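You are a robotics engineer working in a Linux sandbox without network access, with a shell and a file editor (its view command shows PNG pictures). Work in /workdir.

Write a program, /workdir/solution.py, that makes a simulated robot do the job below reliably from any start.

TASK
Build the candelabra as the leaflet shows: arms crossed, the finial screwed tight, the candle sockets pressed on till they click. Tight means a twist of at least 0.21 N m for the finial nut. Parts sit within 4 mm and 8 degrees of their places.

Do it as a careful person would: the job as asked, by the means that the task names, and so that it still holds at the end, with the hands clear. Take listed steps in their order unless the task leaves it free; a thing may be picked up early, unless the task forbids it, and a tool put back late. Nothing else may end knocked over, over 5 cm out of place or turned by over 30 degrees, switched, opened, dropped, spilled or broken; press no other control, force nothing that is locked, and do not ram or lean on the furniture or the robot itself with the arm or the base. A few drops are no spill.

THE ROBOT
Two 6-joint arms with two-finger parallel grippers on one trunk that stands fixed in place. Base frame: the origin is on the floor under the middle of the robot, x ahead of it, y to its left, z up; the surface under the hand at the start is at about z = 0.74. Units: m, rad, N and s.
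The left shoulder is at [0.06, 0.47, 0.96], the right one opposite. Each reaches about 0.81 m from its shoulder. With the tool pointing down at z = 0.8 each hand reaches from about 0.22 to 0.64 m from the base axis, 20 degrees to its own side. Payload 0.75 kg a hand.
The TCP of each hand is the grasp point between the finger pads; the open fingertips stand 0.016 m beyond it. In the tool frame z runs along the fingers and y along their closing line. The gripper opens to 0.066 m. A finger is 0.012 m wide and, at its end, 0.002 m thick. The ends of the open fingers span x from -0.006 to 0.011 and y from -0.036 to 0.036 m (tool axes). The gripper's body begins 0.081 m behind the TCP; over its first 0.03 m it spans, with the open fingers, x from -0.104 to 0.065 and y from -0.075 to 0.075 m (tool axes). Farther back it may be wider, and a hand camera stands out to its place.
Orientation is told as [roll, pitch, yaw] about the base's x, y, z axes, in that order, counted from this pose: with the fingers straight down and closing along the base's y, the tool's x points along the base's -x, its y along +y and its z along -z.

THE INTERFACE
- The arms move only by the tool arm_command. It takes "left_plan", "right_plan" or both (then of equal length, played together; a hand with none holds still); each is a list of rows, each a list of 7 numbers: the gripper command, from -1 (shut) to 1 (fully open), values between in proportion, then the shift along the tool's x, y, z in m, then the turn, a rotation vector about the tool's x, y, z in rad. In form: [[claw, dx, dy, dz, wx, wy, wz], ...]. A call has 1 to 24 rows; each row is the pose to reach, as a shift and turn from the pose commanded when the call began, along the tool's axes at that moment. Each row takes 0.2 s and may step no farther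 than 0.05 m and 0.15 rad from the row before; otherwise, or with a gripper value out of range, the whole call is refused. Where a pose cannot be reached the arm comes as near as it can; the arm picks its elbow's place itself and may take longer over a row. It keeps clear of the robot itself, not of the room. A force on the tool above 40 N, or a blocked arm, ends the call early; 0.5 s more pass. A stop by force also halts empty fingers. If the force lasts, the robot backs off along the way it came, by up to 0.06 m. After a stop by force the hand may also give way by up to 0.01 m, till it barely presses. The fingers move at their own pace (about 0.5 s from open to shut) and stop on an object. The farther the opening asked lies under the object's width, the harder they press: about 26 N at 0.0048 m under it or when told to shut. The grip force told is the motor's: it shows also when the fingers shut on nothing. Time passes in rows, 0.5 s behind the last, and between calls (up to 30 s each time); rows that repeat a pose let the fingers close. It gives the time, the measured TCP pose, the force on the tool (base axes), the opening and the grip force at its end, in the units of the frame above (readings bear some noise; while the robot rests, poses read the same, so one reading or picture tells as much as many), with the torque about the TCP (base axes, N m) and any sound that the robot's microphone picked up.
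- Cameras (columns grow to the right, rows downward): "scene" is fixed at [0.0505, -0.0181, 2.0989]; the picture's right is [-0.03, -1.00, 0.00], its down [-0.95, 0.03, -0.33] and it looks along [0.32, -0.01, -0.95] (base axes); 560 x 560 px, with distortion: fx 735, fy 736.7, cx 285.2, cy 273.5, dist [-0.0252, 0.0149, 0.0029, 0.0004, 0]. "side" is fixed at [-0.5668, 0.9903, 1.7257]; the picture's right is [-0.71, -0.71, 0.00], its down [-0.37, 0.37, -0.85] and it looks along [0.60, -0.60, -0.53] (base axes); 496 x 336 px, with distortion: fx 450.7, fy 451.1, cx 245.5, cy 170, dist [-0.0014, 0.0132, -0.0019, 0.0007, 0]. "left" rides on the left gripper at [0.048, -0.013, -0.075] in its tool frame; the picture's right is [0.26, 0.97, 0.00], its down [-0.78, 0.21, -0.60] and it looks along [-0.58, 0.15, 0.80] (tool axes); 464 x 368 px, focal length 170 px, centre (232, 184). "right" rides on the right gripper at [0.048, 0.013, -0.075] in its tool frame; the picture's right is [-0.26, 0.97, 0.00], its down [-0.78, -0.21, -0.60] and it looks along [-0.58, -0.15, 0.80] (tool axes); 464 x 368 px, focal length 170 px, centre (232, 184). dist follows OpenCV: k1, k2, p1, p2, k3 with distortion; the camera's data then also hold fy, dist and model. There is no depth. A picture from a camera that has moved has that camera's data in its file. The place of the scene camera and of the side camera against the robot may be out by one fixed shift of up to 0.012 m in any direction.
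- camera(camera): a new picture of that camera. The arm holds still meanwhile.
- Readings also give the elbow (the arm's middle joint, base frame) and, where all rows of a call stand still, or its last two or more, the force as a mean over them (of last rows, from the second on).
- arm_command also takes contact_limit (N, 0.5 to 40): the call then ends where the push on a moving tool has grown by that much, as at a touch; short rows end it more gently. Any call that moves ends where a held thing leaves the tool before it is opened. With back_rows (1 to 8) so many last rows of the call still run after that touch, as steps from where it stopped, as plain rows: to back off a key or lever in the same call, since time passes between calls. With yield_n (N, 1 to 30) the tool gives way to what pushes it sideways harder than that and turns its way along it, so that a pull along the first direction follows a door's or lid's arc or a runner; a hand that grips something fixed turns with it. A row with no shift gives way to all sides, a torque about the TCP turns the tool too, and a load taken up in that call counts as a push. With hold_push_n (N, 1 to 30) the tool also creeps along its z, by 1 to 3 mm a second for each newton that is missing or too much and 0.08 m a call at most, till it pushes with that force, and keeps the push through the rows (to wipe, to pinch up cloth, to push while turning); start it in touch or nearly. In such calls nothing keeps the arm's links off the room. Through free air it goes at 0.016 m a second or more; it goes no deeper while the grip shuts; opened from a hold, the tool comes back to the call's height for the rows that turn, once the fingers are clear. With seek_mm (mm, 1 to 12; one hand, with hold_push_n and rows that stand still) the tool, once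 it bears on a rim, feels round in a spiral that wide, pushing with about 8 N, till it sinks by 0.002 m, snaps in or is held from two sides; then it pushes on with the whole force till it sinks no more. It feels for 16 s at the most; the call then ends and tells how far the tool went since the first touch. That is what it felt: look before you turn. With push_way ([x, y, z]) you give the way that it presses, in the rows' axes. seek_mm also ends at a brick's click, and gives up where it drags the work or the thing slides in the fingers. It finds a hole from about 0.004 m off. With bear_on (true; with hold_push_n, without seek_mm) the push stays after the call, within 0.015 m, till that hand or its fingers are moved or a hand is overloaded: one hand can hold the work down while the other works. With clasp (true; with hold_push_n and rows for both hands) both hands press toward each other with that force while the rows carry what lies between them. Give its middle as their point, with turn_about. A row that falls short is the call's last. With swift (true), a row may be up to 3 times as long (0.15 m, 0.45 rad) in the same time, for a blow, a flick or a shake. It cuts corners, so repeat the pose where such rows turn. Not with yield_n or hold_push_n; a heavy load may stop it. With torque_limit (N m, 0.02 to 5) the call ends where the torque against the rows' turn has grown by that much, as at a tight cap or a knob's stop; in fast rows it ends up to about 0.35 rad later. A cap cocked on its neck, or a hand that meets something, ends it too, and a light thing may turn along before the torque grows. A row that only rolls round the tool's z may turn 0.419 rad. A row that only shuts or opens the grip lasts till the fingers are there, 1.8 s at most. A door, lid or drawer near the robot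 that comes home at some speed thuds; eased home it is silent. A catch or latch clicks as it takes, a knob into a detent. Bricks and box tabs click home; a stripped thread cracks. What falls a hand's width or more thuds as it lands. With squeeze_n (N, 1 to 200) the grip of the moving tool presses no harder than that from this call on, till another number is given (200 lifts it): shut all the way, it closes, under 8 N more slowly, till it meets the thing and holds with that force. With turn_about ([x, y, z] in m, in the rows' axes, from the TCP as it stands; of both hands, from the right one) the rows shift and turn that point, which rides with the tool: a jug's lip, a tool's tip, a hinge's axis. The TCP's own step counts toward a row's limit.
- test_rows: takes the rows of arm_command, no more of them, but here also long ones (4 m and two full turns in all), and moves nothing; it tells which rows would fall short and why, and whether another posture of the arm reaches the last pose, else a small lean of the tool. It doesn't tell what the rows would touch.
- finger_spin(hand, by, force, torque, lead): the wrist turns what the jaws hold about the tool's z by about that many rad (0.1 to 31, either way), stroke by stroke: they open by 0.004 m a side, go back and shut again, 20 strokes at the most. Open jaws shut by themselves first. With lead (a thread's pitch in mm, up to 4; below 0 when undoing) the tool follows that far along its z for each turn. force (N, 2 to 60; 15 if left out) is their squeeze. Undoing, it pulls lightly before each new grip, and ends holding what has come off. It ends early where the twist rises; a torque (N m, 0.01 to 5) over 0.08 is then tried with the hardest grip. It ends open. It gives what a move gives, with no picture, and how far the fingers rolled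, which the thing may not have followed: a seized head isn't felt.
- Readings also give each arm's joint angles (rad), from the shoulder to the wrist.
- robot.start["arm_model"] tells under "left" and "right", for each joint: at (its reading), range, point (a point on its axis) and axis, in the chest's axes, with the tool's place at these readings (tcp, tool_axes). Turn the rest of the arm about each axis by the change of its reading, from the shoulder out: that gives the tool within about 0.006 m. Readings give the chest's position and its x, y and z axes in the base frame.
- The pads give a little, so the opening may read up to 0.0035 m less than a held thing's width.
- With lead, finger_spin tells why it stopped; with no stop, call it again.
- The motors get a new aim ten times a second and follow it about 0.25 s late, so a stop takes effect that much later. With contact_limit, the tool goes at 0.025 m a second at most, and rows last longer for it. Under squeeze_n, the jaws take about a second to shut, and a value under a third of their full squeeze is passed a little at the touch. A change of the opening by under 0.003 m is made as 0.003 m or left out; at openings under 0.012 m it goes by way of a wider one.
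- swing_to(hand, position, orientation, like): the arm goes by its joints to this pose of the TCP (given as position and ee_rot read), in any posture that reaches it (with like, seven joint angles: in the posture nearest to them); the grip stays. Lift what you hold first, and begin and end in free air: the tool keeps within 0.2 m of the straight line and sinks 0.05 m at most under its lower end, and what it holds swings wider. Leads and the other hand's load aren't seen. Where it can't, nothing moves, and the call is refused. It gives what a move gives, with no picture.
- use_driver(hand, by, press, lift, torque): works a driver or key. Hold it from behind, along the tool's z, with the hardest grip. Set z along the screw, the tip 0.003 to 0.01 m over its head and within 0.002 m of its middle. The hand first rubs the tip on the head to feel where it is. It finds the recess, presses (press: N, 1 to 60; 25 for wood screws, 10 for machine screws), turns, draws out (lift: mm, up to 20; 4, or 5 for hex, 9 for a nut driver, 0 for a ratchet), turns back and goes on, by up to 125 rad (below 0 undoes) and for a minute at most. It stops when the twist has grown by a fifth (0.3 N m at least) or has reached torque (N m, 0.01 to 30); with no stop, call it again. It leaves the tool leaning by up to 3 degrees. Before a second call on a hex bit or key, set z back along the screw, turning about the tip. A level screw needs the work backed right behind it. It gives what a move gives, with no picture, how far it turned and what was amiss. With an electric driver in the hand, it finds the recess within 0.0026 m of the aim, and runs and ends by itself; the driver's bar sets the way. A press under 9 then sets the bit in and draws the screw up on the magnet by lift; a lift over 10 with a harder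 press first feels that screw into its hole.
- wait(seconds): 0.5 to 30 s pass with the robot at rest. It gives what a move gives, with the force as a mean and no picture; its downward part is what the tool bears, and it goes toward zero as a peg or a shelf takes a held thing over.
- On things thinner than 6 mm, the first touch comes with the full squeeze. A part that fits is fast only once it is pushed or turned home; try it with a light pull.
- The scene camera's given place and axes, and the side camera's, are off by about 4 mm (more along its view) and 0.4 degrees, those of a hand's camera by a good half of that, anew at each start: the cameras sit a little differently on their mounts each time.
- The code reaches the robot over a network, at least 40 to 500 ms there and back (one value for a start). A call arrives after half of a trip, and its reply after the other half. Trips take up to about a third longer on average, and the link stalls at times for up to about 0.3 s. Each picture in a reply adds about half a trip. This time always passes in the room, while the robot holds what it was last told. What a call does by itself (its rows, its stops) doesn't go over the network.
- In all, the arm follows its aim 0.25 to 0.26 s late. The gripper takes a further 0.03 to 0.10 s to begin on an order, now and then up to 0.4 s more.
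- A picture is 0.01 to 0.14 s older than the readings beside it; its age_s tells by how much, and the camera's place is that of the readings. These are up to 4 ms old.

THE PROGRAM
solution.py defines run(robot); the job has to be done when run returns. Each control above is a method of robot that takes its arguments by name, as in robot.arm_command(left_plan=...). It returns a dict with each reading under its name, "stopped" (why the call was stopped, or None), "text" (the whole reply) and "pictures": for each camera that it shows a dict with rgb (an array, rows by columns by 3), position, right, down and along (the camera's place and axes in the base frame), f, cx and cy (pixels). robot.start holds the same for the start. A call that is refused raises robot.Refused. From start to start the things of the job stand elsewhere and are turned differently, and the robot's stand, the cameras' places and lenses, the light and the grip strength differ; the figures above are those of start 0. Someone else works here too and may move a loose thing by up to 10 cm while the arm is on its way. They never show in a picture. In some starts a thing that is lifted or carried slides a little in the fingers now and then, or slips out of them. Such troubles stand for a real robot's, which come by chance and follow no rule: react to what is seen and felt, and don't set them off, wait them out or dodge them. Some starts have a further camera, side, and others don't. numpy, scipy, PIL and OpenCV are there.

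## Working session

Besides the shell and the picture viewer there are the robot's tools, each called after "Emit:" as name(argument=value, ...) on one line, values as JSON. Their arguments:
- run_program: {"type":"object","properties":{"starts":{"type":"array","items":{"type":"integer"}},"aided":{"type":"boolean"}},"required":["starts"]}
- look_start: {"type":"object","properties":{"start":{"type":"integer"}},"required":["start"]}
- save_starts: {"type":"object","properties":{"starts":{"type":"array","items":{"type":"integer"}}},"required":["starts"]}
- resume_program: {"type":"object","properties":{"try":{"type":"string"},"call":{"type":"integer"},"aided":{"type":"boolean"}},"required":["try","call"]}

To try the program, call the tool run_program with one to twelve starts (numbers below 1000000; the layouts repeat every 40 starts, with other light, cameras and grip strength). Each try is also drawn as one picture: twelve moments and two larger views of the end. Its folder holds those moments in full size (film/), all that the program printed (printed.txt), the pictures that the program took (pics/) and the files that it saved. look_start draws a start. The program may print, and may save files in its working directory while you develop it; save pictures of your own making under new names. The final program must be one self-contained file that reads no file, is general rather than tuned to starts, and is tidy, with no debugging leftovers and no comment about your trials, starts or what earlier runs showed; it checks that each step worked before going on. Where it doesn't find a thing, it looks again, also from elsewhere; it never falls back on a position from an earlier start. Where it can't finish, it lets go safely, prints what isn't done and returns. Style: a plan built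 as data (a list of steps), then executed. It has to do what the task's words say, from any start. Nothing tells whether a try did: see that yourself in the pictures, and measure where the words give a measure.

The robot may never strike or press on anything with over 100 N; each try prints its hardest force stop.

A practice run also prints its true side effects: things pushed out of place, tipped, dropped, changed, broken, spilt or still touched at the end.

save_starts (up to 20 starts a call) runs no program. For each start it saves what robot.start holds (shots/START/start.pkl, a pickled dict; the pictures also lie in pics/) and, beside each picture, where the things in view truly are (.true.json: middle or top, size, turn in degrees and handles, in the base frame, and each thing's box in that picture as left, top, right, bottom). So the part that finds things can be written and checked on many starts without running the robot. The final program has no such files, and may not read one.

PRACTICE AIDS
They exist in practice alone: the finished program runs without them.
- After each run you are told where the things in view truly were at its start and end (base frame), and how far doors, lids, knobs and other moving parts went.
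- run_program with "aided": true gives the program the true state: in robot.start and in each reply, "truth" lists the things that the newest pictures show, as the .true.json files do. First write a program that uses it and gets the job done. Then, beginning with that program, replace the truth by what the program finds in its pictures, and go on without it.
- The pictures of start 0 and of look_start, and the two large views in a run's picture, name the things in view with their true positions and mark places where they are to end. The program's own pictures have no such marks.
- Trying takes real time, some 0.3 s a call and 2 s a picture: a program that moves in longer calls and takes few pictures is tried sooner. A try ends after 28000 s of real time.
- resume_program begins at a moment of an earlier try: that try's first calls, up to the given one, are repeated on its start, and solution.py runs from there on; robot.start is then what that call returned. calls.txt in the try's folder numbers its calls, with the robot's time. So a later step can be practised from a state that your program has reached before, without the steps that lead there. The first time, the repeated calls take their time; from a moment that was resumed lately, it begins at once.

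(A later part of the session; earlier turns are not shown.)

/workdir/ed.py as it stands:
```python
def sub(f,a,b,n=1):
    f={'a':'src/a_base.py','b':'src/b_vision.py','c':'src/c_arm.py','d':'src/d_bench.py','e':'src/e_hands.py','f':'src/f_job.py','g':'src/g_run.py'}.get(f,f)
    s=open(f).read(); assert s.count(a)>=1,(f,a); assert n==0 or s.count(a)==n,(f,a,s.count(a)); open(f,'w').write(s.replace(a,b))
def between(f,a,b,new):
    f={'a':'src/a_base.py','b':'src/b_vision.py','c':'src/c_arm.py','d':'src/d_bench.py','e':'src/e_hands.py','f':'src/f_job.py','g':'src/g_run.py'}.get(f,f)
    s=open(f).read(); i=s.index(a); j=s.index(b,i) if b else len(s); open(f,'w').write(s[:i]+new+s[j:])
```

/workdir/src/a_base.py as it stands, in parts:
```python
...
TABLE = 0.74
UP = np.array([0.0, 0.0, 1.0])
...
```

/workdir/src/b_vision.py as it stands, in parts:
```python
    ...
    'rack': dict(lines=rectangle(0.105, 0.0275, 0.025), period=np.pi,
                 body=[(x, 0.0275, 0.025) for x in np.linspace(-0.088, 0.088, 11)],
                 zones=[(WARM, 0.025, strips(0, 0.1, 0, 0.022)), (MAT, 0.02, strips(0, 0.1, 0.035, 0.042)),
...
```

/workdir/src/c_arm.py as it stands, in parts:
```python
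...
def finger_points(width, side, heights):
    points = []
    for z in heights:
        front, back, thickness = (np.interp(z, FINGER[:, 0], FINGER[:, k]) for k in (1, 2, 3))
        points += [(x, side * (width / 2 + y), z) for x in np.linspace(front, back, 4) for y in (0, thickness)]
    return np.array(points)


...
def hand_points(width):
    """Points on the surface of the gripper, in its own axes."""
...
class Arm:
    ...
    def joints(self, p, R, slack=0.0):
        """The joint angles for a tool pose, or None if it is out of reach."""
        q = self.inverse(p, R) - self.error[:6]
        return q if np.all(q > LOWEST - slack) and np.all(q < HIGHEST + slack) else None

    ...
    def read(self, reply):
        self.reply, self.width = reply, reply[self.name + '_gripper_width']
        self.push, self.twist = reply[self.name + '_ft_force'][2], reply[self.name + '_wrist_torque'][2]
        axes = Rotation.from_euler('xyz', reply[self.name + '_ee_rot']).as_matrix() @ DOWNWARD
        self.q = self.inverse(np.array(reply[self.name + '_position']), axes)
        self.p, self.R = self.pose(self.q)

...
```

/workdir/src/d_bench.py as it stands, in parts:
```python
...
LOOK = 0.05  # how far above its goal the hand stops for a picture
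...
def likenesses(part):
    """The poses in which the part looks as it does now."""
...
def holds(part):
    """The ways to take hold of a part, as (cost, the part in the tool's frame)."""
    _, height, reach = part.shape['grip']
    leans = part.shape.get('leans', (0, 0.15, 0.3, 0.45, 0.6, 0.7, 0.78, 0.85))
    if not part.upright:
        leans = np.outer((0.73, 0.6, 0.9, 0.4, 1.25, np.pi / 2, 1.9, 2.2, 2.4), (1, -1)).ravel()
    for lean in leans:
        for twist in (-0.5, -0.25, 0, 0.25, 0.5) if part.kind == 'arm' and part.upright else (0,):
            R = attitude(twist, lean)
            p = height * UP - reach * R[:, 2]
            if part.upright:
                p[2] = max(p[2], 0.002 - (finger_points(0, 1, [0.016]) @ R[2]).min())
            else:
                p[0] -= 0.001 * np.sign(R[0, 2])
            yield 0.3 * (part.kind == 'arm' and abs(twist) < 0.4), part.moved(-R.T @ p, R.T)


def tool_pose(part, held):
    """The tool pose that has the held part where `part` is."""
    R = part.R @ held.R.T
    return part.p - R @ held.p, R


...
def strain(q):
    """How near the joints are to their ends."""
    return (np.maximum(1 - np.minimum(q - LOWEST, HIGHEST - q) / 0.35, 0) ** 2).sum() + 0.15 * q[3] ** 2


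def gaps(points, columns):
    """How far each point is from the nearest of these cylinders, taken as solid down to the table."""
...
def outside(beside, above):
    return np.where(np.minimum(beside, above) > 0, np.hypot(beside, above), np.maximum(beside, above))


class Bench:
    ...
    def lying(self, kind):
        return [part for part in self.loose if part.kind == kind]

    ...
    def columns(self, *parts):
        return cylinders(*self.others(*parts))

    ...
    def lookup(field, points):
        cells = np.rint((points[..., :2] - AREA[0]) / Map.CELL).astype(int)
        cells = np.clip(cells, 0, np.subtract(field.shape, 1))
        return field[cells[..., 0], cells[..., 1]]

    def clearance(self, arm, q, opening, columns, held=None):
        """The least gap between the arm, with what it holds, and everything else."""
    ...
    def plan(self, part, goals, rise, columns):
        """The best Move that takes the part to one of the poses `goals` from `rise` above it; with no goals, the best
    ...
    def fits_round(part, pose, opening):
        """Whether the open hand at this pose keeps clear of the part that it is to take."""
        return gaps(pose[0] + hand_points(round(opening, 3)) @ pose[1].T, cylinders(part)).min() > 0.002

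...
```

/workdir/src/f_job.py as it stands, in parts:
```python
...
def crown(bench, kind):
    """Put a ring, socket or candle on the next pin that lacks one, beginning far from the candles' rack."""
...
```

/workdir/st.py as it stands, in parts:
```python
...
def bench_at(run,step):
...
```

```bash
cd /workdir && cat t.py; cat mk.py; cat dev/wrap.py; cat dev/drop.py; cat st.py
```

```text
exec(open('/workdir/st.py').read())
b=bench_at('046_start9',13)
def carry(bench,move):
    print('  carry',move.part.kind,move.part.p[:2],move.arm and move.arm.name,'%.2f'%move.cost,move.goal and move.goal.p,'%.1f'%(time.time()-t))
    bench.loose.remove(move.part);bench.loose.append(move.goal)
def pick_up(bench,move): print('pick',move.cost);raise SystemExit
t=time.time();crown(b,'ring')
#!/usr/bin/env python
# mk.py final | mk.py dev [stop=N] [from=runs/NNN_startS:step] [extra=dev/x.py]
import sys,glob,pickle,zlib,base64
src=''.join(open(f).read() for f in sorted(glob.glob('/workdir/src/[a-z]_*.py')))
o=dict(a.split('=') for a in sys.argv[2:])
if sys.argv[1]=='dev':
    res,first='',0
    if 'from' in o:
        d,first=o['from'].split(':');first=int(first);S=pickle.load(open(d+'/log.pkl','rb'))['states'][first]
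        res=base64.b64encode(zlib.compress(pickle.dumps(S))).decode();print('resume at call',S['n'],len(res))
    if 'extra' in o: src+='\n'+open(o['extra']).read()
    src+='\nSTOP=%s\nFIRST=%d\nRESUME=%r\n'%(o.get('stop',0),first,res)+open('/workdir/dev/wrap.py').read()
open('/workdir/solution.py','w').write(src);compile(src,'s','exec')


# ======== development wrapper
import pickle, os, sys, time, traceback, base64, zlib
np.set_printoptions(precision=4, suppress=True, linewidth=200)
VERBOSE = False
D = dict(views=[], fits=[], calls=[], states={}, notes=[])
NAME = {'foot': 'candelabra foot', 'arm': 'candelabra arm', 'ring': 'drip ring', 'spacer': 'gem spacer', 'finial': 'finial nut',
        'purple bead': 'faceted bead', 'pink bead': 'faceted bead', 'candle': 'taper candle'}
class Spy:
    def __init__(s, robot, n): s.r = robot; s.start = robot.start; s.Refused = robot.Refused; s.n = n; s.t = 0; s.truth = None; s.rgb = None
    def __getattr__(s, name):
        f = getattr(s.r, name)
        def g(**kw):
            s.n += 1
            r = f(**kw); s.t = r.get('time', s.t); s.truth = r.get('truth', s.truth)
            if name == 'camera': s.pic = r['pictures'][kw['camera']]; s.rgb = s.pic['rgb']
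            else:
                extra = [l[:260] for l in r['text'].split('\n') if not l.startswith(('left_', 'right_', 'chest', 'time')) and 'joints allow' not in l and l.strip()]
                if name != 'test_rows' and (r.get('stopped') or 'heard' in r['text'] or 'short' in r['text']): say('  !', name, extra)
            return r
        return g
LINES = []
def say(*a): LINES.append(' '.join(map(str, ['[%d %.0fs]' % (ROBOT.n, ROBOT.t), *a])))
def snap(parts): return [(p.kind, p.p.copy(), p.R.copy()) for p in parts]
def wrap_look(cls):
    old = cls.look
    def look(self):
        v = old(self); v.id = len(D['views'])
        D['views'].append(dict(rgb=ROBOT.rgb, given=getattr(self, 'given', None) and (self.given.c, self.given.R), pic={k: x for k, x in ROBOT.pic.items() if k != 'rgb'}, c=v.c, R=v.R, q=v.q, f=v.f, h=getattr(self, 'name', 'scene'), width=getattr(self, 'width', 0), truth=ROBOT.truth,
                               n=ROBOT.n, by=sys._getframe(1).f_code.co_name, error=self.error.copy()))
        return v
    cls.look = look
wrap_look(Arm); wrap_look(Overhead)
_fit = fit
def fit(parts, views, freedom, others=()):
    by = sys._getframe(1).f_code.co_name; before = snap(parts)
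    s = _fit(parts, views, freedom, others)
    if by not in ('detect', 'sightings', 'identify'):
        D['fits'].append(dict(view=views[0].id, by=by, before=before, after=snap(parts), support=s, others=snap(others)))
        if by == 'gone' and s > .62: pass
        elif VERBOSE or s < .45 or by != 'locate' or parts[0].kind != 'foot': say('   fit', len(D['fits']) - 1, by, parts[0].kind, 'sup %.2f' % s, 'd', ((parts[0].p - before[0][1]) * 1e3).round(1), np.degrees(turn_of(parts[0].R @ before[0][2].T)).round(1))
    return s
_send = Arm.send
def send(self, aims, **kw):
    try: _send(self, aims, **kw)
    finally: D['calls'].append(dict(n=ROBOT.n, h=self.name, by=sys._getframe(1).f_code.co_name, aim=self.aim.copy(), q=self.q.copy(), F=self.reply[self.name + '_ft_force'], M=self.reply[self.name + '_wrist_torque'], w=self.width, gf=self.reply[self.name + '_gripper_force']))
Arm.send = send
_sink = Arm.sink
def sink(self, offset, z):
    a = self.p + self.R @ offset; r = _sink(self, offset, z)
    say('   sink from', a, 'to', self.p + self.R @ offset, 'want %.4f' % z, 'F', self.reply[self.name + '_ft_force']); return r
Arm.sink = sink
_identify = identify
def identify(views, guess, others):
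    s, p = _identify(views, guess, others)
    if views:
        D['fits'].append(dict(view=views[0].id, views=[v.id for v in views], by='identify', before=snap([guess]), after=snap([p]), support=s, others=snap(others)))
    say('   fit', len(D['fits']) - 1, 'identify', p.kind, len(views), 'views sup %.2f' % s, p.middle, 'tilt %.0f' % np.degrees(np.arccos(p.R[2, 2])), 'yaw %.0f' % np.degrees(bearing(p.R[:, 2]))); return s, p
_scan = Bench.search
def scan(self, *a):
    _scan(self, *a); say('  scan', [(p.kind[:4], *(p.p[:2] * 1e3).round().astype(int).tolist(), round(float(getattr(p, 'score', 0)), 2)) + (() if p.upright else ('lying',)) for p in self.built[:1] + self.loose])
Bench.search = scan
_pick = pick_up
def pick_up(bench, move):
    say('  pick', move.part.kind, move.part.p[:2], move.arm.name, 'cost %.2f lean %.2f' % (move.cost, np.arccos(-tool_pose(move.part.moved(move.part.p, move.axes), move.held)[1][2, 2])), '->', move.goal and move.goal.p)
    _pick(bench, move); a = move.arm
    say('  held', (a.held.p * 1e3).round(1), 'w', a.width, 'gf', a.reply[a.name + '_gripper_force'])
def state(bench):
    return dict(n=ROBOT.n, arms=[(a.error, a.mount, a.aim, a.aim is a.rest, a.opening, a.held and snap([a.held])[0], a.lag) for a in bench.arms], overhead=(bench.overhead.error, bench.overhead.given.c, bench.overhead.given.R),
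                loose=snap(bench.loose), built=snap(bench.built), rest={k: v for k, v in bench.__dict__.items() if k in ('station', 'reserved', 'done')},
                mat=None if bench.mat is None else np.packbits(bench.mat))
def restore(robot, S):
    class R0: pass
    r0 = R0(); r0.start = dict(robot.start)
    if 'left_position' not in r0.start: r0.start.update(robot.wait(seconds=0.5))
    r0.start['pictures'] = {k: robot.camera(camera=k)['pictures'][k] for k in ('left', 'right', 'scene')}
    bench = Bench(r0); bench.robot = bench.overhead.robot = robot
    for a, (e, m, aim, rest, o, h, lag) in zip(bench.arms, S['arms']):
        a.robot = robot; a.error, a.mount, a.aim, a.opening, a.held = e, m, a.rest if rest else aim, o, h and Part(*h); a.read(a.reply)
    bench.overhead.error = S['overhead'][0]
    bench.loose = [Part(*p) for p in S['loose']]; bench.built = [Part(*p) for p in S['built']]; bench.__dict__.update(S['rest'])
    ch = Map([], *AREA); sh = len(ch.x), len(ch.y)
    bench.mat = np.unpackbits(S['mat'])[:sh[0] * sh[1]].reshape(sh) > 0
    bench.clutter = [(np.ones((1, 1)), 0)]; bench.ground = None
    return bench
_run = run
def run(robot):
    global ROBOT, Bench
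    S = pickle.loads(zlib.decompress(base64.b64decode(RESUME))) if RESUME else None
    ROBOT = Spy(robot, S['n'] if S else 0); t0 = time.time()
    for k, (text, action, *args) in enumerate(PLAN):
        def step(bench, *a, action=action, text=text, k=k):
            if k not in D['states']: D['states'][k] = state(bench); D['states'][k]['maps'] = [(np.float16(f), t) for f, t in bench.clutter], None if bench.ground is None else np.float16(bench.ground)
            say('== step', k, text, 'real %.0f' % (time.time() - t0))
            return action(bench, *a)
        PLAN[k] = (text, step, *args)
    if STOP: del PLAN[STOP:]
    if S:
        del PLAN[:FIRST]
        b = restore(ROBOT, S); b.clutter = [(np.float32(f), t) for f, t in S['maps'][0]]; b.ground = np.float32(S['maps'][1])
        Bench = lambda robot: b
    global print
    print = say
    try: _run(ROBOT)
    except Failed: pass
    except Exception: say('FAILED ' + traceback.format_exc()[-900:])
    finally:
        del print
        open('printed_full.txt', 'w').write('\n'.join(LINES))
        print('\n'.join([l[:900 if 'File' in l else 150] for l in LINES if 'FAILED' in l or 'Could not' in l or 'is built' in l or ('!' in l and 'snap' not in l and 'torque grew' not in l) or 'N m' in l][-14:] + [l for l in LINES if '== step' in l][-1:]))
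        print('end real %.0f' % (time.time() - t0)); pickle.dump(D, open('log.pkl', 'wb'))
DROPS = {'purple bead': [0.9, -0.5], 'spacer': [0.5], 'pink bead': [1.2], 'arm': [0.3], 'finial': [0.3], 'ring': [0.6], 'socket': [0.5, -0.8], 'candle': [0.2, -0.3]}
_offer = offer
def offer(bench, arm, *a):
    todo = DROPS.get(arm.held.kind)
    if todo:
        tilt = todo.pop(0); part = arm.holding()
        spot = bench.spots(part, standing(part.kind), arm, np.vstack([bench.columns(), bench.reserved + [0, 0, .05, 0, 0]]), 1)[0]
        poses = [(spot.p + (0.10 + 0.06 * (part.kind == 'candle')) * UP, attitude(h, np.clip(np.arccos(-arm.R[2, 2]) + tilt, -.5, 1.1))) for h in HEADINGS]
        _, i = bench.best_pose(arm, poses, 0.06, bench.columns(), 0)
        bench.travel(arm, arm.joints(*poses[i])); say('  DROP', part.kind, arm.p)
        arm.grip(min(arm.width + .012, WIDEST)); arm.grip(0); raise Failed('dropped')
    return _offer(bench, arm, *a)
# offline: bench=bench_at(run, step)
exec(open('/workdir/show.py').read().split("if __name__")[0])
def bench_at(run,step):
    D=load(run);S=D['states'][step];b=Bench(Fake(0))
    for a,(e,m,aim,rest,o,h,lag) in zip(b.arms,S['arms']):
        a.error,a.mount,a.aim,a.opening,a.held=e,m,a.rest if rest else aim,o,h and Part(*h);a.q=a.aim+a.lag.mean(axis=0);a.p,a.R=a.pose(a.q)
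    b.overhead.error=S['overhead'][0]
    b.loose=[Part(*p) for p in S['loose']];b.built=[Part(*p) for p in S['built']];b.__dict__.update(S['rest'])
    b.clutter=[(np.float32(f),t) for f,t in S['maps'][0]];b.ground=np.float32(S['maps'][1])
    b.mat=np.unpackbits(S['mat'])[:b.ground.size].reshape(b.ground.shape)>0
    return b
def plot(b,name='v/m.png',extra=()):
    sc=3;im=np.zeros((*b.ground.shape,3),np.uint8);im[b.ground>0]=(90,140,90);im[b.clutter[0][0]<=0]=(0,140,200);im[b.clutter[1][0]<=0]=(0,0,200)
    im=cv2.resize(im[::-1,::-1],None,fx=2,fy=2,interpolation=cv2.INTER_NEAREST);H,W=im.shape[:2]
    for p in b.loose+b.built+list(extra):
        for x,y,r,_,_ in cylinders(p): cv2.circle(im,(int(W-(y-AREA[0][1])*1000),int(H-(x-AREA[0][0])*1000)),int(r*1000),(255,255,255),1)
        if p in b.loose: cv2.putText(im,p.kind[:4],(int(W-(p.p[1]-AREA[0][1])*1000)+14,int(H-(p.p[0]-AREA[0][0])*1000)),0,.45,(0,255,255),1)
    cv2.imwrite(name,im)
def views_of(D,b,ids):
    out=[]
    for i in ids:
        v=D['views'][i]
        if v['h']=='scene':
            w=View(dict(v['pic'],rgb=v['rgb']));e=b.overhead.error;w.c,w.R=w.c+e[:3],turn(e[3:])@w.R
        else:
            a=b.arms[v['h']=='right'];w=View(dict(v['pic'],rgb=v['rgb']));w.c,w.R=a.camera(v['q']);p,R=a.pose(v['q'])
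            w.hide_fingers([p+finger_points(v['width'],side,(0.016,-0.06))@R.T for side in(-1,1)])
        w.id=i;out.append(w)
    return out
```

```bash
cd /workdir && python - <<'E'
from ed import *
sub('b',"body=[(x, 0.0275, 0.025) for x in np.linspace(-0.088, 0.088, 11)]","body=[(x, 0.026, 0.025) for x in np.linspace(-0.088, 0.088, 11)]")
E
./mk.py final && timeout 500 python t.py; ./mk.py dev from=runs/046_start9:13 stop=14
```

```text
  carry ring [ 0.6487 -0.0639] None inf None 1.0
resume at call 504 330504Traceback (most recent call last):
  File "/workdir/t.py", line 7, in <module>
    t=time.time();crown(b,'ring')
                  ~~~~~^^^^^^^^^^
  File "<string>", line 1719, in crown
  File "<string>", line 1358, in take
  File "<string>", line 917, in lying
AttributeError: 'NoneType' object has no attribute 'kind'
```

```bash
cd /workdir && ./mk.py final && cat > t.py <<'E'
exec(open('/workdir/st.py').read())
b=bench_at('046_start9',13)
part=b.lying('ring')[0];print([(p.kind,p.p[:2]) for p in b.loose])
cs=b.lying('candle')
for n in range(5):
  for g in itertools.combinations(cs,n):
    m=b.plan(part,[],0,b.columns(part,*g));print([cs.index(c) for c in g],m.cost)
arm=b.arms[1];cols=b.columns(part,*cs)
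res=[]
for c,held in holds(part):
  for like in likenesses(part):
    p,R=tool_pose(like,held)
    for arm in b.arms:
      q=arm.joints(p,R);q2=arm.joints(p+LOOK*UP,R)
      if q is not None: res.append((b.clearance(arm,q,.064,cols),arm.name,q2 is not None,np.arccos(-R[2,2]),np.degrees(like.yaw),b.fits_round(part,(p,R),.064)))
for r in sorted(res)[::-1][:12]:print(r)
E
timeout 500 python t.py
```

```text
[('rack', array([ 0.5519, -0.1034])), ('socket', array([ 0.4331, -0.2718])), ('ring', array([ 0.6487, -0.0639])), ('socket', array([ 0.6595, -0.2487])), ('socket', array([ 0.4657, -0.1105])), ('socket', array([ 0.3488, -0.34  ])), ('candle', array([ 0.5367, -0.1799])), ('candle', array([ 0.5468, -0.1289])), ('candle', array([ 0.5569, -0.0779])), ('candle', array([ 0.567 , -0.0269]))]
[] inf
[0] inf
[1] inf
[2] inf
[3] inf
[0, 1] inf
[0, 2] inf
[0, 3] inf
[1, 2] inf
[1, 3] inf
[2, 3] inf
[0, 1, 2] inf
[0, 1, 3] inf
[0, 2, 3] inf
[1, 2, 3] inf
[0, 1, 2, 3] inf
(np.float64(0.002999966111592211), 'right', True, np.float64(0.6999999999999998), np.float64(29.999999999999996), np.True_)
(np.float64(0.0028556891532718343), 'right', True, np.float64(0.78), np.float64(20.0), np.True_)
(np.float64(0.0026468405134065995), 'right', True, np.float64(0.6999999999999998), np.float64(40.0), np.True_)
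(np.float64(0.002411577291864097), 'right', True, np.float64(0.78), np.float64(29.999999999999996), np.True_)
(np.float64(0.002018239461717565), 'right', True, np.float64(0.78), np.float64(40.0), np.True_)
(np.float64(0.001716517226867987), 'right', True, np.float64(0.78), np.float64(50.0), np.True_)
(np.float64(-0.0018046179421533637), 'right', True, np.float64(0.85), np.float64(20.0), np.True_)
(np.float64(-0.0018046179421535857), 'right', True, np.float64(0.85), np.float64(50.0), np.True_)
```

```bash
cd /workdir && cat > t.py <<'E'
exec(open('/workdir/st.py').read())
b=bench_at('046_start9',13)
part=b.lying('ring')[0]
cs=b.lying('candle')
arm=b.arms[1];cols=b.columns(part,*cs)
for c,held in holds(part):
  for like in likenesses(part):
    p,R=tool_pose(like,held)
    q=arm.joints(p,R)
    if q is not None and np.degrees(like.yaw)>5:
        hand=hand_points(.064);pts=p+hand@R.T
        g=gaps(pts,cols);k=np.argmin(g);t=np.where(hand[:,2]<-.04,pts[:,2]-TABLE,1)
        f=[outside(b.lookup(field, pts), pts[:, 2] - top).min() for field, top in b.clutter]
        print('%.2f %3.0f'%(np.arccos(-R[2,2]),np.degrees(like.yaw)),'cols %.4f'%g[k],hand[k],'table %.4f'%t.min(),hand[np.argmin(t)],'clut',np.round(f,4),'tcp',p[2].round(4), 'strain %.2f'%strain(q))
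E
timeout 500 python t.py
```

```text
0.70  30 cols 0.0030 [ 0.0196  0.0485 -0.022 ] table 0.0395 [ 0.065 -0.028 -0.081] clut [0.035  0.0436] tcp 0.7594 strain 1.02
0.70  40 cols 0.0026 [ 0.0196  0.0485 -0.022 ] table 0.0395 [ 0.065 -0.028 -0.081] clut [0.031  0.0404] tcp 0.7594 strain 1.02
0.78  20 cols 0.0029 [ 0.0238  0.0537 -0.036 ] table 0.0309 [ 0.065 -0.028 -0.081] clut [0.039 0.058] tcp 0.759 strain 1.05
0.78  30 cols 0.0024 [ 0.0196  0.0485 -0.022 ] table 0.0309 [ 0.065 -0.028 -0.081] clut [0.035 0.054] tcp 0.759 strain 1.18
0.78  40 cols 0.0020 [ 0.0196  0.0485 -0.022 ] table 0.0309 [ 0.065 -0.028 -0.081] clut [0.031 0.052] tcp 0.759 strain 1.15
0.78  50 cols 0.0017 [ 0.0196  0.0485 -0.022 ] table 0.0309 [ 0.065 -0.028 -0.081] clut [0.0262 0.048 ] tcp 0.759 strain 1.02
0.85  20 cols -0.0018 [ 0.065 -0.028 -0.081] table 0.0232 [ 0.065 -0.028 -0.081] clut [0.039 0.06 ] tcp 0.7586 strain 1.28
0.85  50 cols -0.0018 [ 0.065  0.028 -0.081] table 0.0232 [ 0.065 -0.028 -0.081] clut [0.0262 0.048 ] tcp 0.7586 strain 1.21
```

```bash
cd /workdir && python - <<'E'
from ed import *
sub('b',"body=[(x, 0.026, 0.025) for x in np.linspace(-0.088, 0.088, 11)]","body=[(x, 0.0275, 0.025) for x in np.linspace(-0.088, 0.088, 11)]")
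sub('d',"p[2] = max(p[2], 0.002 - (finger_points(0, 1, [0.016]) @ R[2]).min())","p[2] = max(p[2], 0.002 + 0.002 * (lean > 0.65) - (finger_points(0, 1, [0.016]) @ R[2]).min())")
E
./mk.py final; cat > t.py <<'E'
exec(open('/workdir/st.py').read())
b=bench_at('046_start9',13)
def carry(bench,move):
    print('  carry',move.part.kind,move.part.p[:2],move.arm and move.arm.name,'%.2f'%move.cost,move.goal and move.goal.p,'%.1f'%(time.time()-t))
    bench.loose.remove(move.part);bench.loose.append(move.goal)
def pick_up(bench,move): print('pick',move.cost);raise SystemExit
t=time.time();crown(b,'ring')
E
timeout 500 python t.py; ./mk.py dev from=runs/046_start9:13 stop=14
```

```text
  carry candle [ 0.5468 -0.1289] right 0.14 [ 0.45 -0.17  0.74] 4.3
  carry candle [ 0.5569 -0.0779] right 0.79 [ 0.39  -0.155  0.74 ] 7.1
  carry candle [ 0.567  -0.0269] right 0.68 [ 0.51 -0.26  0.74] 7.8
pick 3.697918680543714
resume at call 504 330504
```

Emit:
resume_program(try="runs/046_start9", call=504, aided=true)

```text
start 9: the program ran to its end; ended at 988 s after 96 calls; force stops 0; side effects: none; picture: runs/052_start9/film.png
truly, at the start (base frame, m): candelabra foot middle [0.498, 0.084, 0.824], turned 90.0 degrees; faceted bead middle [0.36, 0.442, 0.754], turned -91.0 degrees; gem spacer middle [0.349, 0.156, 0.746], turned -29.0 degrees; faceted bead middle [0.412, 0.308, 0.754], turned -90.0 degrees; candelabra arm middle [0.377, 0.22, 0.763], turned -3.0 degrees; faceted bead middle [0.57, 0.444, 0.754], turned 24.0 degrees; candelabra arm middle [0.558, 0.36, 0.763], turned -15.0 degrees; drip ring middle [0.323, -0.117, 0.747], turned 49.0 degrees; taper candle middle [0.561, -0.034, 0.8], turned -102.0 degrees; drip ring middle [0.504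, -0.36, 0.747], turned 135.0 degrees; taper candle middle [0.55, -0.085, 0.8], turned -102.0 degrees; drip ring middle [0.634, 0.062, 0.747], turned -170.0 degrees; taper candle middle [0.54, -0.136, 0.8], turned -102.0 degrees; drip ring middle [0.643, -0.072, 0.747], turned -6.0 degrees; taper candle middle [0.529, -0.187, 0.8], turned -102.0 degrees; finial nut middle [0.531, 0.227, 0.755], turned -70.0 degrees
truly, at the end (base frame, m): candelabra foot middle [0.33, -0.003, 0.824], turned 75.0 degrees; faceted bead middle [0.33, -0.003, 0.871], turned -23.0 degrees; gem spacer middle [0.33, -0.002, 0.808], turned 101.0 degrees; faceted bead middle [0.329, -0.002, 0.829], turned 88.0 degrees; candelabra arm middle [0.33, -0.002, 0.908], turned 163.0 degrees; faceted bead middle [0.33, -0.002, 0.788], turned -49.0 degrees; candelabra arm middle [0.329, -0.002, 0.866], turned -107.0 degrees; drip ring middle [0.357, 0.089, 0.882], turned -122.0 degrees; taper candle middle [0.507, -0.268, 0.794], turned -31.0 degrees; drip ring middle [0.421, -0.031, 0.924], turned -4.0 degrees; taper candle middle [0.383, -0.161, 0.794], turned -72.0 degrees; drip ring middle [0.238, 0.026, 0.924], turned -120.0 degrees; taper candle middle [0.444, -0.177, 0.794], turned -2.0 degrees; drip ring middle [0.303, -0.094, 0.882], turned 104.0 degrees; taper candle middle [0.527, -0.188, 0.8], turned -102.0 degrees; finial nut middle [0.33, -0.003, 0.921], turned 37.0 degrees
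[600 988s] The candelabra is built.
[507 0s] == step 13 put on drip ring 4 real 2
end real 69
```

```bash
cd /workdir && ./mk.py dev
```

```text
(no output)
```

Emit:
run_program(starts=[3,4,10,11,12,13,14,15], aided=true)

```text
start 3: the program ran to its end; ended at 1239 s after 826 calls; force stops 0; side effects: none; picture: runs/053_start3/film.png
truly, at the start (base frame, m): candelabra foot middle [0.515, 0.042, 0.824], turned 144.0 degrees; faceted bead middle [0.465, 0.383, 0.754], turned 98.0 degrees; gem spacer middle [0.556, 0.401, 0.746], turned -137.0 degrees; faceted bead middle [0.532, 0.31, 0.754], turned -93.0 degrees; candelabra arm middle [0.469, 0.211, 0.763], turned 12.0 degrees; faceted bead middle [0.258, 0.226, 0.754], turned -35.0 degrees; candelabra arm middle [0.328, 0.331, 0.763], turned -179.0 degrees; drip ring middle [0.287, -0.178, 0.747], turned -129.0 degrees; taper candle middle [0.493, -0.114, 0.8], turned -112.0 degrees; drip ring middle [0.318, -0.337, 0.747], turned -103.0 degrees; taper candle middle [0.474, -0.162, 0.8], turned -112.0 degrees; drip ring middle [0.597, -0.132, 0.747], turned -48.0 degrees; taper candle middle [0.454, -0.211, 0.8], turned -112.0 degrees; drip ring middle [0.286, 0.076, 0.747], turned 155.0 degrees; taper candle middle [0.435, -0.259, 0.8], turned -112.0 degrees; finial nut middle [0.368, 0.127, 0.755], turned -34.0 degrees
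truly, at the end (base frame, m): candelabra foot middle [0.33, -0.002, 0.824], turned 179.0 degrees; faceted bead middle [0.33, -0.002, 0.788], turned -154.0 degrees; gem spacer middle [0.33, -0.002, 0.808], turned 171.0 degrees; faceted bead middle [0.331, -0.002, 0.829], turned -132.0 degrees; candelabra arm middle [0.33, -0.002, 0.866], turned -1.0 degrees; faceted bead middle [0.331, -0.002, 0.871], turned 82.0 degrees; candelabra arm middle [0.33, -0.002, 0.908], turned -89.0 degrees; drip ring middle [0.235, -0.001, 0.882], turned 164.0 degrees; taper candle middle [0.331, -0.097, 0.991], turned 168.0 degrees; drip ring middle [0.426, -0.004, 0.882], turned -162.0 degrees; taper candle middle [0.235, 0.0, 0.949], turned 171.0 degrees; drip ring middle [0.331, -0.097, 0.924], turned -56.0 degrees; taper candle middle [0.425, -0.004, 0.949], turned -171.0 degrees; drip ring middle [0.329, 0.093, 0.924], turned -21.0 degrees; taper candle middle [0.329, 0.092, 0.991], turned -162.0 degrees; finial nut middle [0.33, -0.002, 0.921], turned 83.0 degrees
[480 692s] The finial is tightened to 0.42 N m.
[826 1238s] The candelabra is built.
[823 1229s] == step 26 take the hands away real 736
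end real 739

start 4: the program ran to its end; ended at 1423 s after 776 calls; force stops 0; side effects: none; picture: runs/053_start4/film.png
truly, at the start (base frame, m): candelabra foot middle [0.283, -0.046, 0.824], turned 148.0 degrees; faceted bead middle [0.479, 0.354, 0.754], turned -112.0 degrees; gem spacer middle [0.414, 0.12, 0.746], turned 135.0 degrees; faceted bead middle [0.298, 0.282, 0.754], turned 45.0 degrees; candelabra arm middle [0.294, 0.212, 0.763], turned 173.0 degrees; faceted bead middle [0.403, 0.362, 0.754], turned 107.0 degrees; candelabra arm middle [0.466, 0.279, 0.763], turned -176.0 degrees; drip ring middle [0.352, -0.22, 0.747], turned 56.0 degrees; taper candle middle [0.448, -0.089, 0.8], turned -94.0 degrees; drip ring middle [0.243, 0.102, 0.747], turned -95.0 degrees; taper candle middle [0.445, -0.14, 0.8], turned -94.0 degrees; drip ring middle [0.536, -0.111, 0.747], turned 87.0 degrees; taper candle middle [0.441, -0.192, 0.8], turned -94.0 degrees; drip ring middle [0.241, -0.406, 0.747], turned -111.0 degrees; taper candle middle [0.437, -0.244, 0.8], turned -94.0 degrees; finial nut middle [0.565, 0.427, 0.755], turned 50.0 degrees
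truly, at the end (base frame, m): candelabra foot middle [0.284, -0.012, 0.824], turned 150.0 degrees; faceted bead middle [0.284, -0.012, 0.788], turned -42.0 degrees; gem spacer middle [0.284, -0.011, 0.808], turned -82.0 degrees; faceted bead middle [0.284, -0.011, 0.829], turned 134.0 degrees; candelabra arm middle [0.284, -0.012, 0.908], turned 61.0 degrees; faceted bead middle [0.283, -0.011, 0.871], turned -144.0 degrees; candelabra arm middle [0.284, -0.012, 0.866], turned 151.0 degrees; drip ring middle [0.2, 0.033, 0.882], turned 156.0 degrees; taper candle middle [0.238, -0.095, 0.991], turned -157.0 degrees; drip ring middle [0.33, 0.072, 0.924], turned 156.0 degrees; taper candle middle [0.367, -0.057, 0.949], turned -174.0 degrees; drip ring middle [0.367, -0.058, 0.882], turned -13.0 degrees; taper candle middle [0.2, 0.033, 0.949], turned -84.0 degrees; drip ring middle [0.239, -0.095, 0.924], turned 109.0 degrees; taper candle middle [0.329, 0.071, 0.991], turned -164.0 degrees; finial nut middle [0.284, -0.012, 0.921], turned 28.0 degrees
[404 748s] The finial is tightened to 0.38 N m.
[776 1422s] The candelabra is built.
[773 1413s] == step 26 take the hands away real 788
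end real 790

start 10: the program ran to its end; ended at 1217 s after 1009 calls; force stops 0; side effects: none; picture: runs/053_start10/film.png
truly, at the start (base frame, m): candelabra foot middle [0.447, 0.018, 0.824], turned -157.0 degrees; faceted bead middle [0.39, 0.268, 0.754], turned 48.0 degrees; gem spacer middle [0.224, 0.207, 0.746], turned 138.0 degrees; faceted bead middle [0.288, 0.063, 0.754], turned 179.0 degrees; candelabra arm middle [0.339, 0.153, 0.763], turned -1.0 degrees; faceted bead middle [0.223, 0.064, 0.754], turned -62.0 degrees; candelabra arm middle [0.521, 0.239, 0.763], turned -83.0 degrees; drip ring middle [0.213, -0.076, 0.747], turned 113.0 degrees; taper candle middle [0.446, -0.171, 0.8], turned -89.0 degrees; drip ring middle [0.267, -0.245, 0.747], turned -139.0 degrees; taper candle middle [0.447, -0.223, 0.8], turned -89.0 degrees; drip ring middle [0.368, -0.412, 0.747], turned -105.0 degrees; taper candle middle [0.448, -0.275, 0.8], turned -89.0 degrees; drip ring middle [0.358, -0.247, 0.747], turned -159.0 degrees; taper candle middle [0.449, -0.327, 0.8], turned -89.0 degrees; finial nut middle [0.316, 0.379, 0.755], turned 154.0 degrees
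truly, at the end (base frame, m): candelabra foot middle [0.382, 0.007, 0.824], turned -177.0 degrees; faceted bead middle [0.382, 0.007, 0.788], turned 154.0 degrees; gem spacer middle [0.382, 0.008, 0.808], turned -131.0 degrees; faceted bead middle [0.383, 0.007, 0.829], turned -34.0 degrees; candelabra arm middle [0.382, 0.007, 0.908], turned 3.0 degrees; faceted bead middle [0.382, 0.008, 0.871], turned 58.0 degrees; candelabra arm middle [0.382, 0.007, 0.866], turned -87.0 degrees; drip ring middle [0.464, -0.427, 0.747], turned 43.0 degrees; taper candle middle [0.446, -0.171, 0.8], turned -89.0 degrees; drip ring middle [0.267, -0.245, 0.747], turned -139.0 degrees; taper candle middle [0.447, -0.223, 0.8], turned -89.0 degrees; drip ring middle [0.368, -0.412, 0.747], turned -105.0 degrees; taper candle middle [0.448, -0.275, 0.8], turned -89.0 degrees; drip ring middle [0.358, -0.247, 0.747], turned -159.0 degrees; taper candle middle [0.449, -0.327, 0.8], turned -89.0 degrees; finial nut middle [0.376, 0.187, 0.754], turned 174.0 degrees
[390 542s] Could not start the finial on its thread: the finial cannot be brought to its place.
[400 560s] Could not start the finial on its thread: the finial is not where it was.
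[543 721s] Could not start the finial on its thread: the finial cannot be brought to its place.
[710 881s] Could not start the finial on its thread: the finial cannot be brought to its place.
[856 1049s] Could not start the finial on its thread: the finial cannot be brought to its place.
[1002 1206s] Could not start the finial on its thread: the finial cannot be brought to its place.
[864 1063s] == step 8 start the finial on its thread real 624
end real 705

start 11: the program ran to its end; ended at 1432 s after 826 calls; force stops 0; side effects: none; picture: runs/053_start11/film.png
truly, at the start (base frame, m): candelabra foot middle [0.531, 0.072, 0.824], turned -96.0 degrees; faceted bead middle [0.419, 0.404, 0.754], turned 34.0 degrees; gem spacer middle [0.555, 0.478, 0.746], turned -51.0 degrees; faceted bead middle [0.412, 0.261, 0.754], turned 44.0 degrees; candelabra arm middle [0.506, 0.202, 0.763], turned 179.0 degrees; faceted bead middle [0.521, 0.41, 0.754], turned 113.0 degrees; candelabra arm middle [0.604, 0.303, 0.763], turned 157.0 degrees; drip ring middle [0.44, -0.328, 0.747], turned -98.0 degrees; taper candle middle [0.658, -0.093, 0.8], turned -97.0 degrees; drip ring middle [0.371, -0.024, 0.747], turned -143.0 degrees; taper candle middle [0.651, -0.144, 0.8], turned -97.0 degrees; drip ring middle [0.388, 0.064, 0.747], turned -7.0 degrees; taper candle middle [0.645, -0.196, 0.8], turned -97.0 degrees; drip ring middle [0.657, 0.111, 0.747], turned 169.0 degrees; taper candle middle [0.639, -0.248, 0.8], turned -97.0 degrees; finial nut middle [0.349, 0.445, 0.755], turned 44.0 degrees
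truly, at the end (base frame, m): candelabra foot middle [0.358, -0.004, 0.824], turned -124.0 degrees; faceted bead middle [0.359, -0.003, 0.788], turned -131.0 degrees; gem spacer middle [0.359, -0.003, 0.808], turned 121.0 degrees; faceted bead middle [0.358, -0.004, 0.829], turned -67.0 degrees; candelabra arm middle [0.358, -0.004, 0.866], turned 146.0 degrees; faceted bead middle [0.358, -0.003, 0.871], turned -46.0 degrees; candelabra arm middle [0.358, -0.004, 0.908], turned 56.0 degrees; drip ring middle [0.437, -0.058, 0.882], turned 103.0 degrees; taper candle middle [0.304, -0.083, 0.991], turned -97.0 degrees; drip ring middle [0.28, 0.05, 0.882], turned -93.0 degrees; taper candle middle [0.436, -0.058, 0.949], turned -77.0 degrees; drip ring middle [0.411, 0.075, 0.924], turned -98.0 degrees; taper candle middle [0.279, 0.049, 0.949], turned -67.0 degrees; drip ring middle [0.305, -0.082, 0.924], turned 108.0 degrees; taper candle middle [0.411, 0.075, 0.991], turned -97.0 degrees; finial nut middle [0.358, -0.004, 0.921], turned 164.0 degrees
[436 764s] The finial is tightened to 0.40 N m.
[826 1432s] The candelabra is built.
[823 1422s] == step 26 take the hands away real 801
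end real 803

start 12: the program ran to its end; ended at 1330 s after 828 calls; force stops 0; side effects: none; picture: runs/053_start12/film.png
truly, at the start (base frame, m): candelabra foot middle [0.447, 0.074, 0.824], turned -20.0 degrees; faceted bead middle [0.244, 0.359, 0.754], turned 167.0 degrees; gem spacer middle [0.281, 0.116, 0.746], turned -158.0 degrees; faceted bead middle [0.561, 0.341, 0.754], turned -176.0 degrees; candelabra arm middle [0.579, 0.089, 0.763], turned -94.0 degrees; faceted bead middle [0.291, 0.416, 0.754], turned 177.0 degrees; candelabra arm middle [0.34, 0.226, 0.763], turned 7.0 degrees; drip ring middle [0.358, -0.421, 0.747], turned 117.0 degrees; taper candle middle [0.528, -0.172, 0.8], turned -95.0 degrees; drip ring middle [0.302, 0.014, 0.747], turned -93.0 degrees; taper candle middle [0.523, -0.224, 0.8], turned -95.0 degrees; drip ring middle [0.595, -0.418, 0.747], turned -102.0 degrees; taper candle middle [0.519, -0.275, 0.8], turned -95.0 degrees; drip ring middle [0.381, -0.247, 0.747], turned 172.0 degrees; taper candle middle [0.514, -0.327, 0.8], turned -95.0 degrees; finial nut middle [0.345, 0.333, 0.755], turned -43.0 degrees
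truly, at the end (base frame, m): candelabra foot middle [0.319, -0.005, 0.824], turned -35.0 degrees; faceted bead middle [0.319, -0.004, 0.871], turned 166.0 degrees; gem spacer middle [0.319, -0.004, 0.808], turned 62.0 degrees; faceted bead middle [0.318, -0.005, 0.829], turned 144.0 degrees; candelabra arm middle [0.319, -0.004, 0.908], turned -34.0 degrees; faceted bead middle [0.319, -0.004, 0.788], turned -123.0 degrees; candelabra arm middle [0.319, -0.004, 0.866], turned 54.0 degrees; drip ring middle [0.397, -0.058, 0.924], turned 77.0 degrees; taper candle middle [0.262, -0.081, 0.949], turned -95.0 degrees; drip ring middle [0.375, 0.072, 0.882], turned 131.0 degrees; taper candle middle [0.398, -0.058, 0.991], turned -74.0 degrees; drip ring middle [0.24, 0.048, 0.924], turned -2.0 degrees; taper candle middle [0.24, 0.048, 0.991], turned -55.0 degrees; drip ring middle [0.262, -0.081, 0.882], turned 121.0 degrees; taper candle middle [0.375, 0.072, 0.949], turned -165.0 degrees; finial nut middle [0.319, -0.005, 0.921], turned 150.0 degrees
[430 686s] The finial is tightened to 0.39 N m.
[828 1330s] The candelabra is built.
[825 1320s] == step 26 take the hands away real 735
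end real 738

start 13: the program ran to its end; ended at 1331 s after 866 calls; force stops 0; side effects: none; picture: runs/053_start13/film.png
truly, at the start (base frame, m): candelabra foot middle [0.487, -0.018, 0.824], turned -1.0 degrees; faceted bead middle [0.574, 0.098, 0.754], turned -19.0 degrees; gem spacer middle [0.315, 0.423, 0.746], turned -13.0 degrees; faceted bead middle [0.625, 0.347, 0.754], turned -45.0 degrees; candelabra arm middle [0.325, 0.031, 0.763], turned -105.0 degrees; faceted bead middle [0.307, 0.197, 0.754], turned 146.0 degrees; candelabra arm middle [0.494, 0.232, 0.763], turned -5.0 degrees; drip ring middle [0.309, -0.132, 0.747], turned -85.0 degrees; taper candle middle [0.621, -0.194, 0.8], turned -90.0 degrees; drip ring middle [0.349, -0.226, 0.747], turned -101.0 degrees; taper candle middle [0.621, -0.246, 0.8], turned -90.0 degrees; drip ring middle [0.421, -0.143, 0.747], turned -105.0 degrees; taper candle middle [0.621, -0.298, 0.8], turned -90.0 degrees; drip ring middle [0.335, -0.35, 0.747], turned 52.0 degrees; taper candle middle [0.621, -0.35, 0.8], turned -90.0 degrees; finial nut middle [0.515, 0.313, 0.755], turned -57.0 degrees
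truly, at the end (base frame, m): candelabra foot middle [0.313, 0.035, 0.824], turned 15.0 degrees; faceted bead middle [0.313, 0.036, 0.871], turned -12.0 degrees; gem spacer middle [0.312, 0.036, 0.808], turned 76.0 degrees; faceted bead middle [0.313, 0.035, 0.829], turned -98.0 degrees; candelabra arm middle [0.313, 0.035, 0.908], turned 106.0 degrees; faceted bead middle [0.313, 0.035, 0.788], turned 21.0 degrees; candelabra arm middle [0.313, 0.035, 0.866], turned 17.0 degrees; drip ring middle [0.338, -0.056, 0.924], turned -136.0 degrees; taper candle middle [0.338, -0.057, 0.991], turned -69.0 degrees; drip ring middle [0.287, 0.126, 0.924], turned 58.0 degrees; taper candle middle [0.222, 0.007, 0.949], turned -71.0 degrees; drip ring middle [0.403, 0.062, 0.882], turned -166.0 degrees; taper candle middle [0.404, 0.062, 0.949], turned -123.0 degrees; drip ring middle [0.221, 0.007, 0.882], turned -48.0 degrees; taper candle middle [0.287, 0.126, 0.991], turned -99.0 degrees; finial nut middle [0.313, 0.035, 0.921], turned -48.0 degrees
[94 163s] Could not bring the foot within reach of both hands: the left arm cannot go straight there.
[436 681s] The finial is tightened to 0.39 N m.
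[775 1200s] Could not put in candle 2: the candle sticks on the way down.
[866 1331s] The candelabra is built.
[863 1322s] == step 26 take the hands away real 732
end real 734

start 14: the program ran to its end; ended at 1687 s after 858 calls; force stops 0; side effects: none; picture: runs/053_start14/film.png
truly, at the start (base frame, m): candelabra foot middle [0.344, 0.125, 0.824], turned 72.0 degrees; faceted bead middle [0.46, 0.303, 0.754], turned -26.0 degrees; gem spacer middle [0.256, 0.409, 0.746], turned -60.0 degrees; faceted bead middle [0.389, 0.34, 0.754], turned 9.0 degrees; candelabra arm middle [0.632, 0.303, 0.763], turned -127.0 degrees; faceted bead middle [0.327, 0.35, 0.754], turned -81.0 degrees; candelabra arm middle [0.51, 0.064, 0.763], turned 66.0 degrees; drip ring middle [0.468, -0.362, 0.747], turned 173.0 degrees; taper candle middle [0.451, -0.116, 0.8], turned -76.0 degrees; drip ring middle [0.289, -0.054, 0.747], turned -77.0 degrees; taper candle middle [0.463, -0.166, 0.8], turned -76.0 degrees; drip ring middle [0.59, -0.204, 0.747], turned -81.0 degrees; taper candle middle [0.475, -0.217, 0.8], turned -76.0 degrees; drip ring middle [0.364, -0.214, 0.747], turned -56.0 degrees; taper candle middle [0.488, -0.267, 0.8], turned -76.0 degrees; finial nut middle [0.496, 0.43, 0.755], turned 18.0 degrees
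truly, at the end (base frame, m): candelabra foot middle [0.31, 0.027, 0.824], turned 89.0 degrees; faceted bead middle [0.311, 0.027, 0.788], turned -27.0 degrees; gem spacer middle [0.311, 0.027, 0.808], turned -101.0 degrees; faceted bead middle [0.31, 0.028, 0.829], turned 28.0 degrees; candelabra arm middle [0.31, 0.027, 0.866], turned 179.0 degrees; faceted bead middle [0.311, 0.028, 0.871], turned -124.0 degrees; candelabra arm middle [0.31, 0.027, 0.908], turned 89.0 degrees; drip ring middle [0.216, 0.03, 0.882], turned -168.0 degrees; taper candle middle [0.215, 0.029, 0.949], turned 84.0 degrees; drip ring middle [0.312, 0.122, 0.924], turned 33.0 degrees; taper candle middle [0.309, -0.068, 0.991], turned -76.0 degrees; drip ring middle [0.309, -0.068, 0.924], turned -102.0 degrees; taper candle middle [0.406, 0.025, 0.949], turned -177.0 degrees; drip ring middle [0.406, 0.026, 0.882], turned 93.0 degrees; taper candle middle [0.312, 0.122, 0.991], turned -156.0 degrees; finial nut middle [0.31, 0.027, 0.921], turned -79.0 degrees
[92 198s] Could not bring the foot within reach of both hands: the left arm cannot go straight there.
[275 538s] Could not start the finial on its thread: the finial is not where it was.
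[439 870s] The finial is tightened to 0.40 N m.
[858 1686s] The candelabra is built.
[855 1674s] == step 26 take the hands away real 865
end real 867

start 15: the program ran to its end; ended at 1263 s after 823 calls; force stops 0; side effects: none; picture: runs/053_start15/film.png
truly, at the start (base frame, m): candelabra foot middle [0.425, -0.047, 0.824], turned -97.0 degrees; faceted bead middle [0.563, -0.001, 0.754], turned -71.0 degrees; gem spacer middle [0.524, 0.325, 0.746], turned 156.0 degrees; faceted bead middle [0.52, 0.235, 0.754], turned 176.0 degrees; candelabra arm middle [0.504, 0.102, 0.763], turned -168.0 degrees; faceted bead middle [0.404, 0.285, 0.754], turned -7.0 degrees; candelabra arm middle [0.346, 0.175, 0.763], turned 1.0 degrees; drip ring middle [0.296, -0.183, 0.747], turned 8.0 degrees; taper candle middle [0.489, -0.215, 0.8], turned -106.0 degrees; drip ring middle [0.263, -0.063, 0.747], turned -36.0 degrees; taper candle middle [0.474, -0.265, 0.8], turned -106.0 degrees; drip ring middle [0.586, -0.173, 0.747], turned 63.0 degrees; taper candle middle [0.46, -0.315, 0.8], turned -106.0 degrees; drip ring middle [0.592, -0.429, 0.747], turned 122.0 degrees; taper candle middle [0.445, -0.365, 0.8], turned -106.0 degrees; finial nut middle [0.341, 0.077, 0.755], turned 22.0 degrees
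truly, at the end (base frame, m): candelabra foot middle [0.332, 0.0, 0.824], turned -80.0 degrees; faceted bead middle [0.332, 0.001, 0.871], turned 29.0 degrees; gem spacer middle [0.331, 0.001, 0.808], turned 106.0 degrees; faceted bead middle [0.332, 0.001, 0.829], turned 136.0 degrees; candelabra arm middle [0.332, 0.0, 0.908], turned -167.0 degrees; faceted bead middle [0.332, 0.0, 0.788], turned 92.0 degrees; candelabra arm middle [0.332, 0.0, 0.866], turned -80.0 degrees; drip ring middle [0.424, 0.021, 0.924], turned -92.0 degrees; taper candle middle [0.316, 0.093, 0.949], turned 54.0 degrees; drip ring middle [0.239, -0.02, 0.924], turned 84.0 degrees; taper candle middle [0.424, 0.021, 0.991], turned 43.0 degrees; drip ring middle [0.347, -0.093, 0.882], turned 54.0 degrees; taper candle middle [0.347, -0.094, 0.949], turned -166.0 degrees; drip ring middle [0.316, 0.095, 0.882], turned -138.0 degrees; taper candle middle [0.239, -0.021, 0.991], turned -166.0 degrees; finial nut middle [0.332, 0.0, 0.921], turned 1.0 degrees
[402 614s] The finial is tightened to 0.41 N m.
[823 1263s] The candelabra is built.
[820 1254s] == step 26 take the hands away real 718
end real 720
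```

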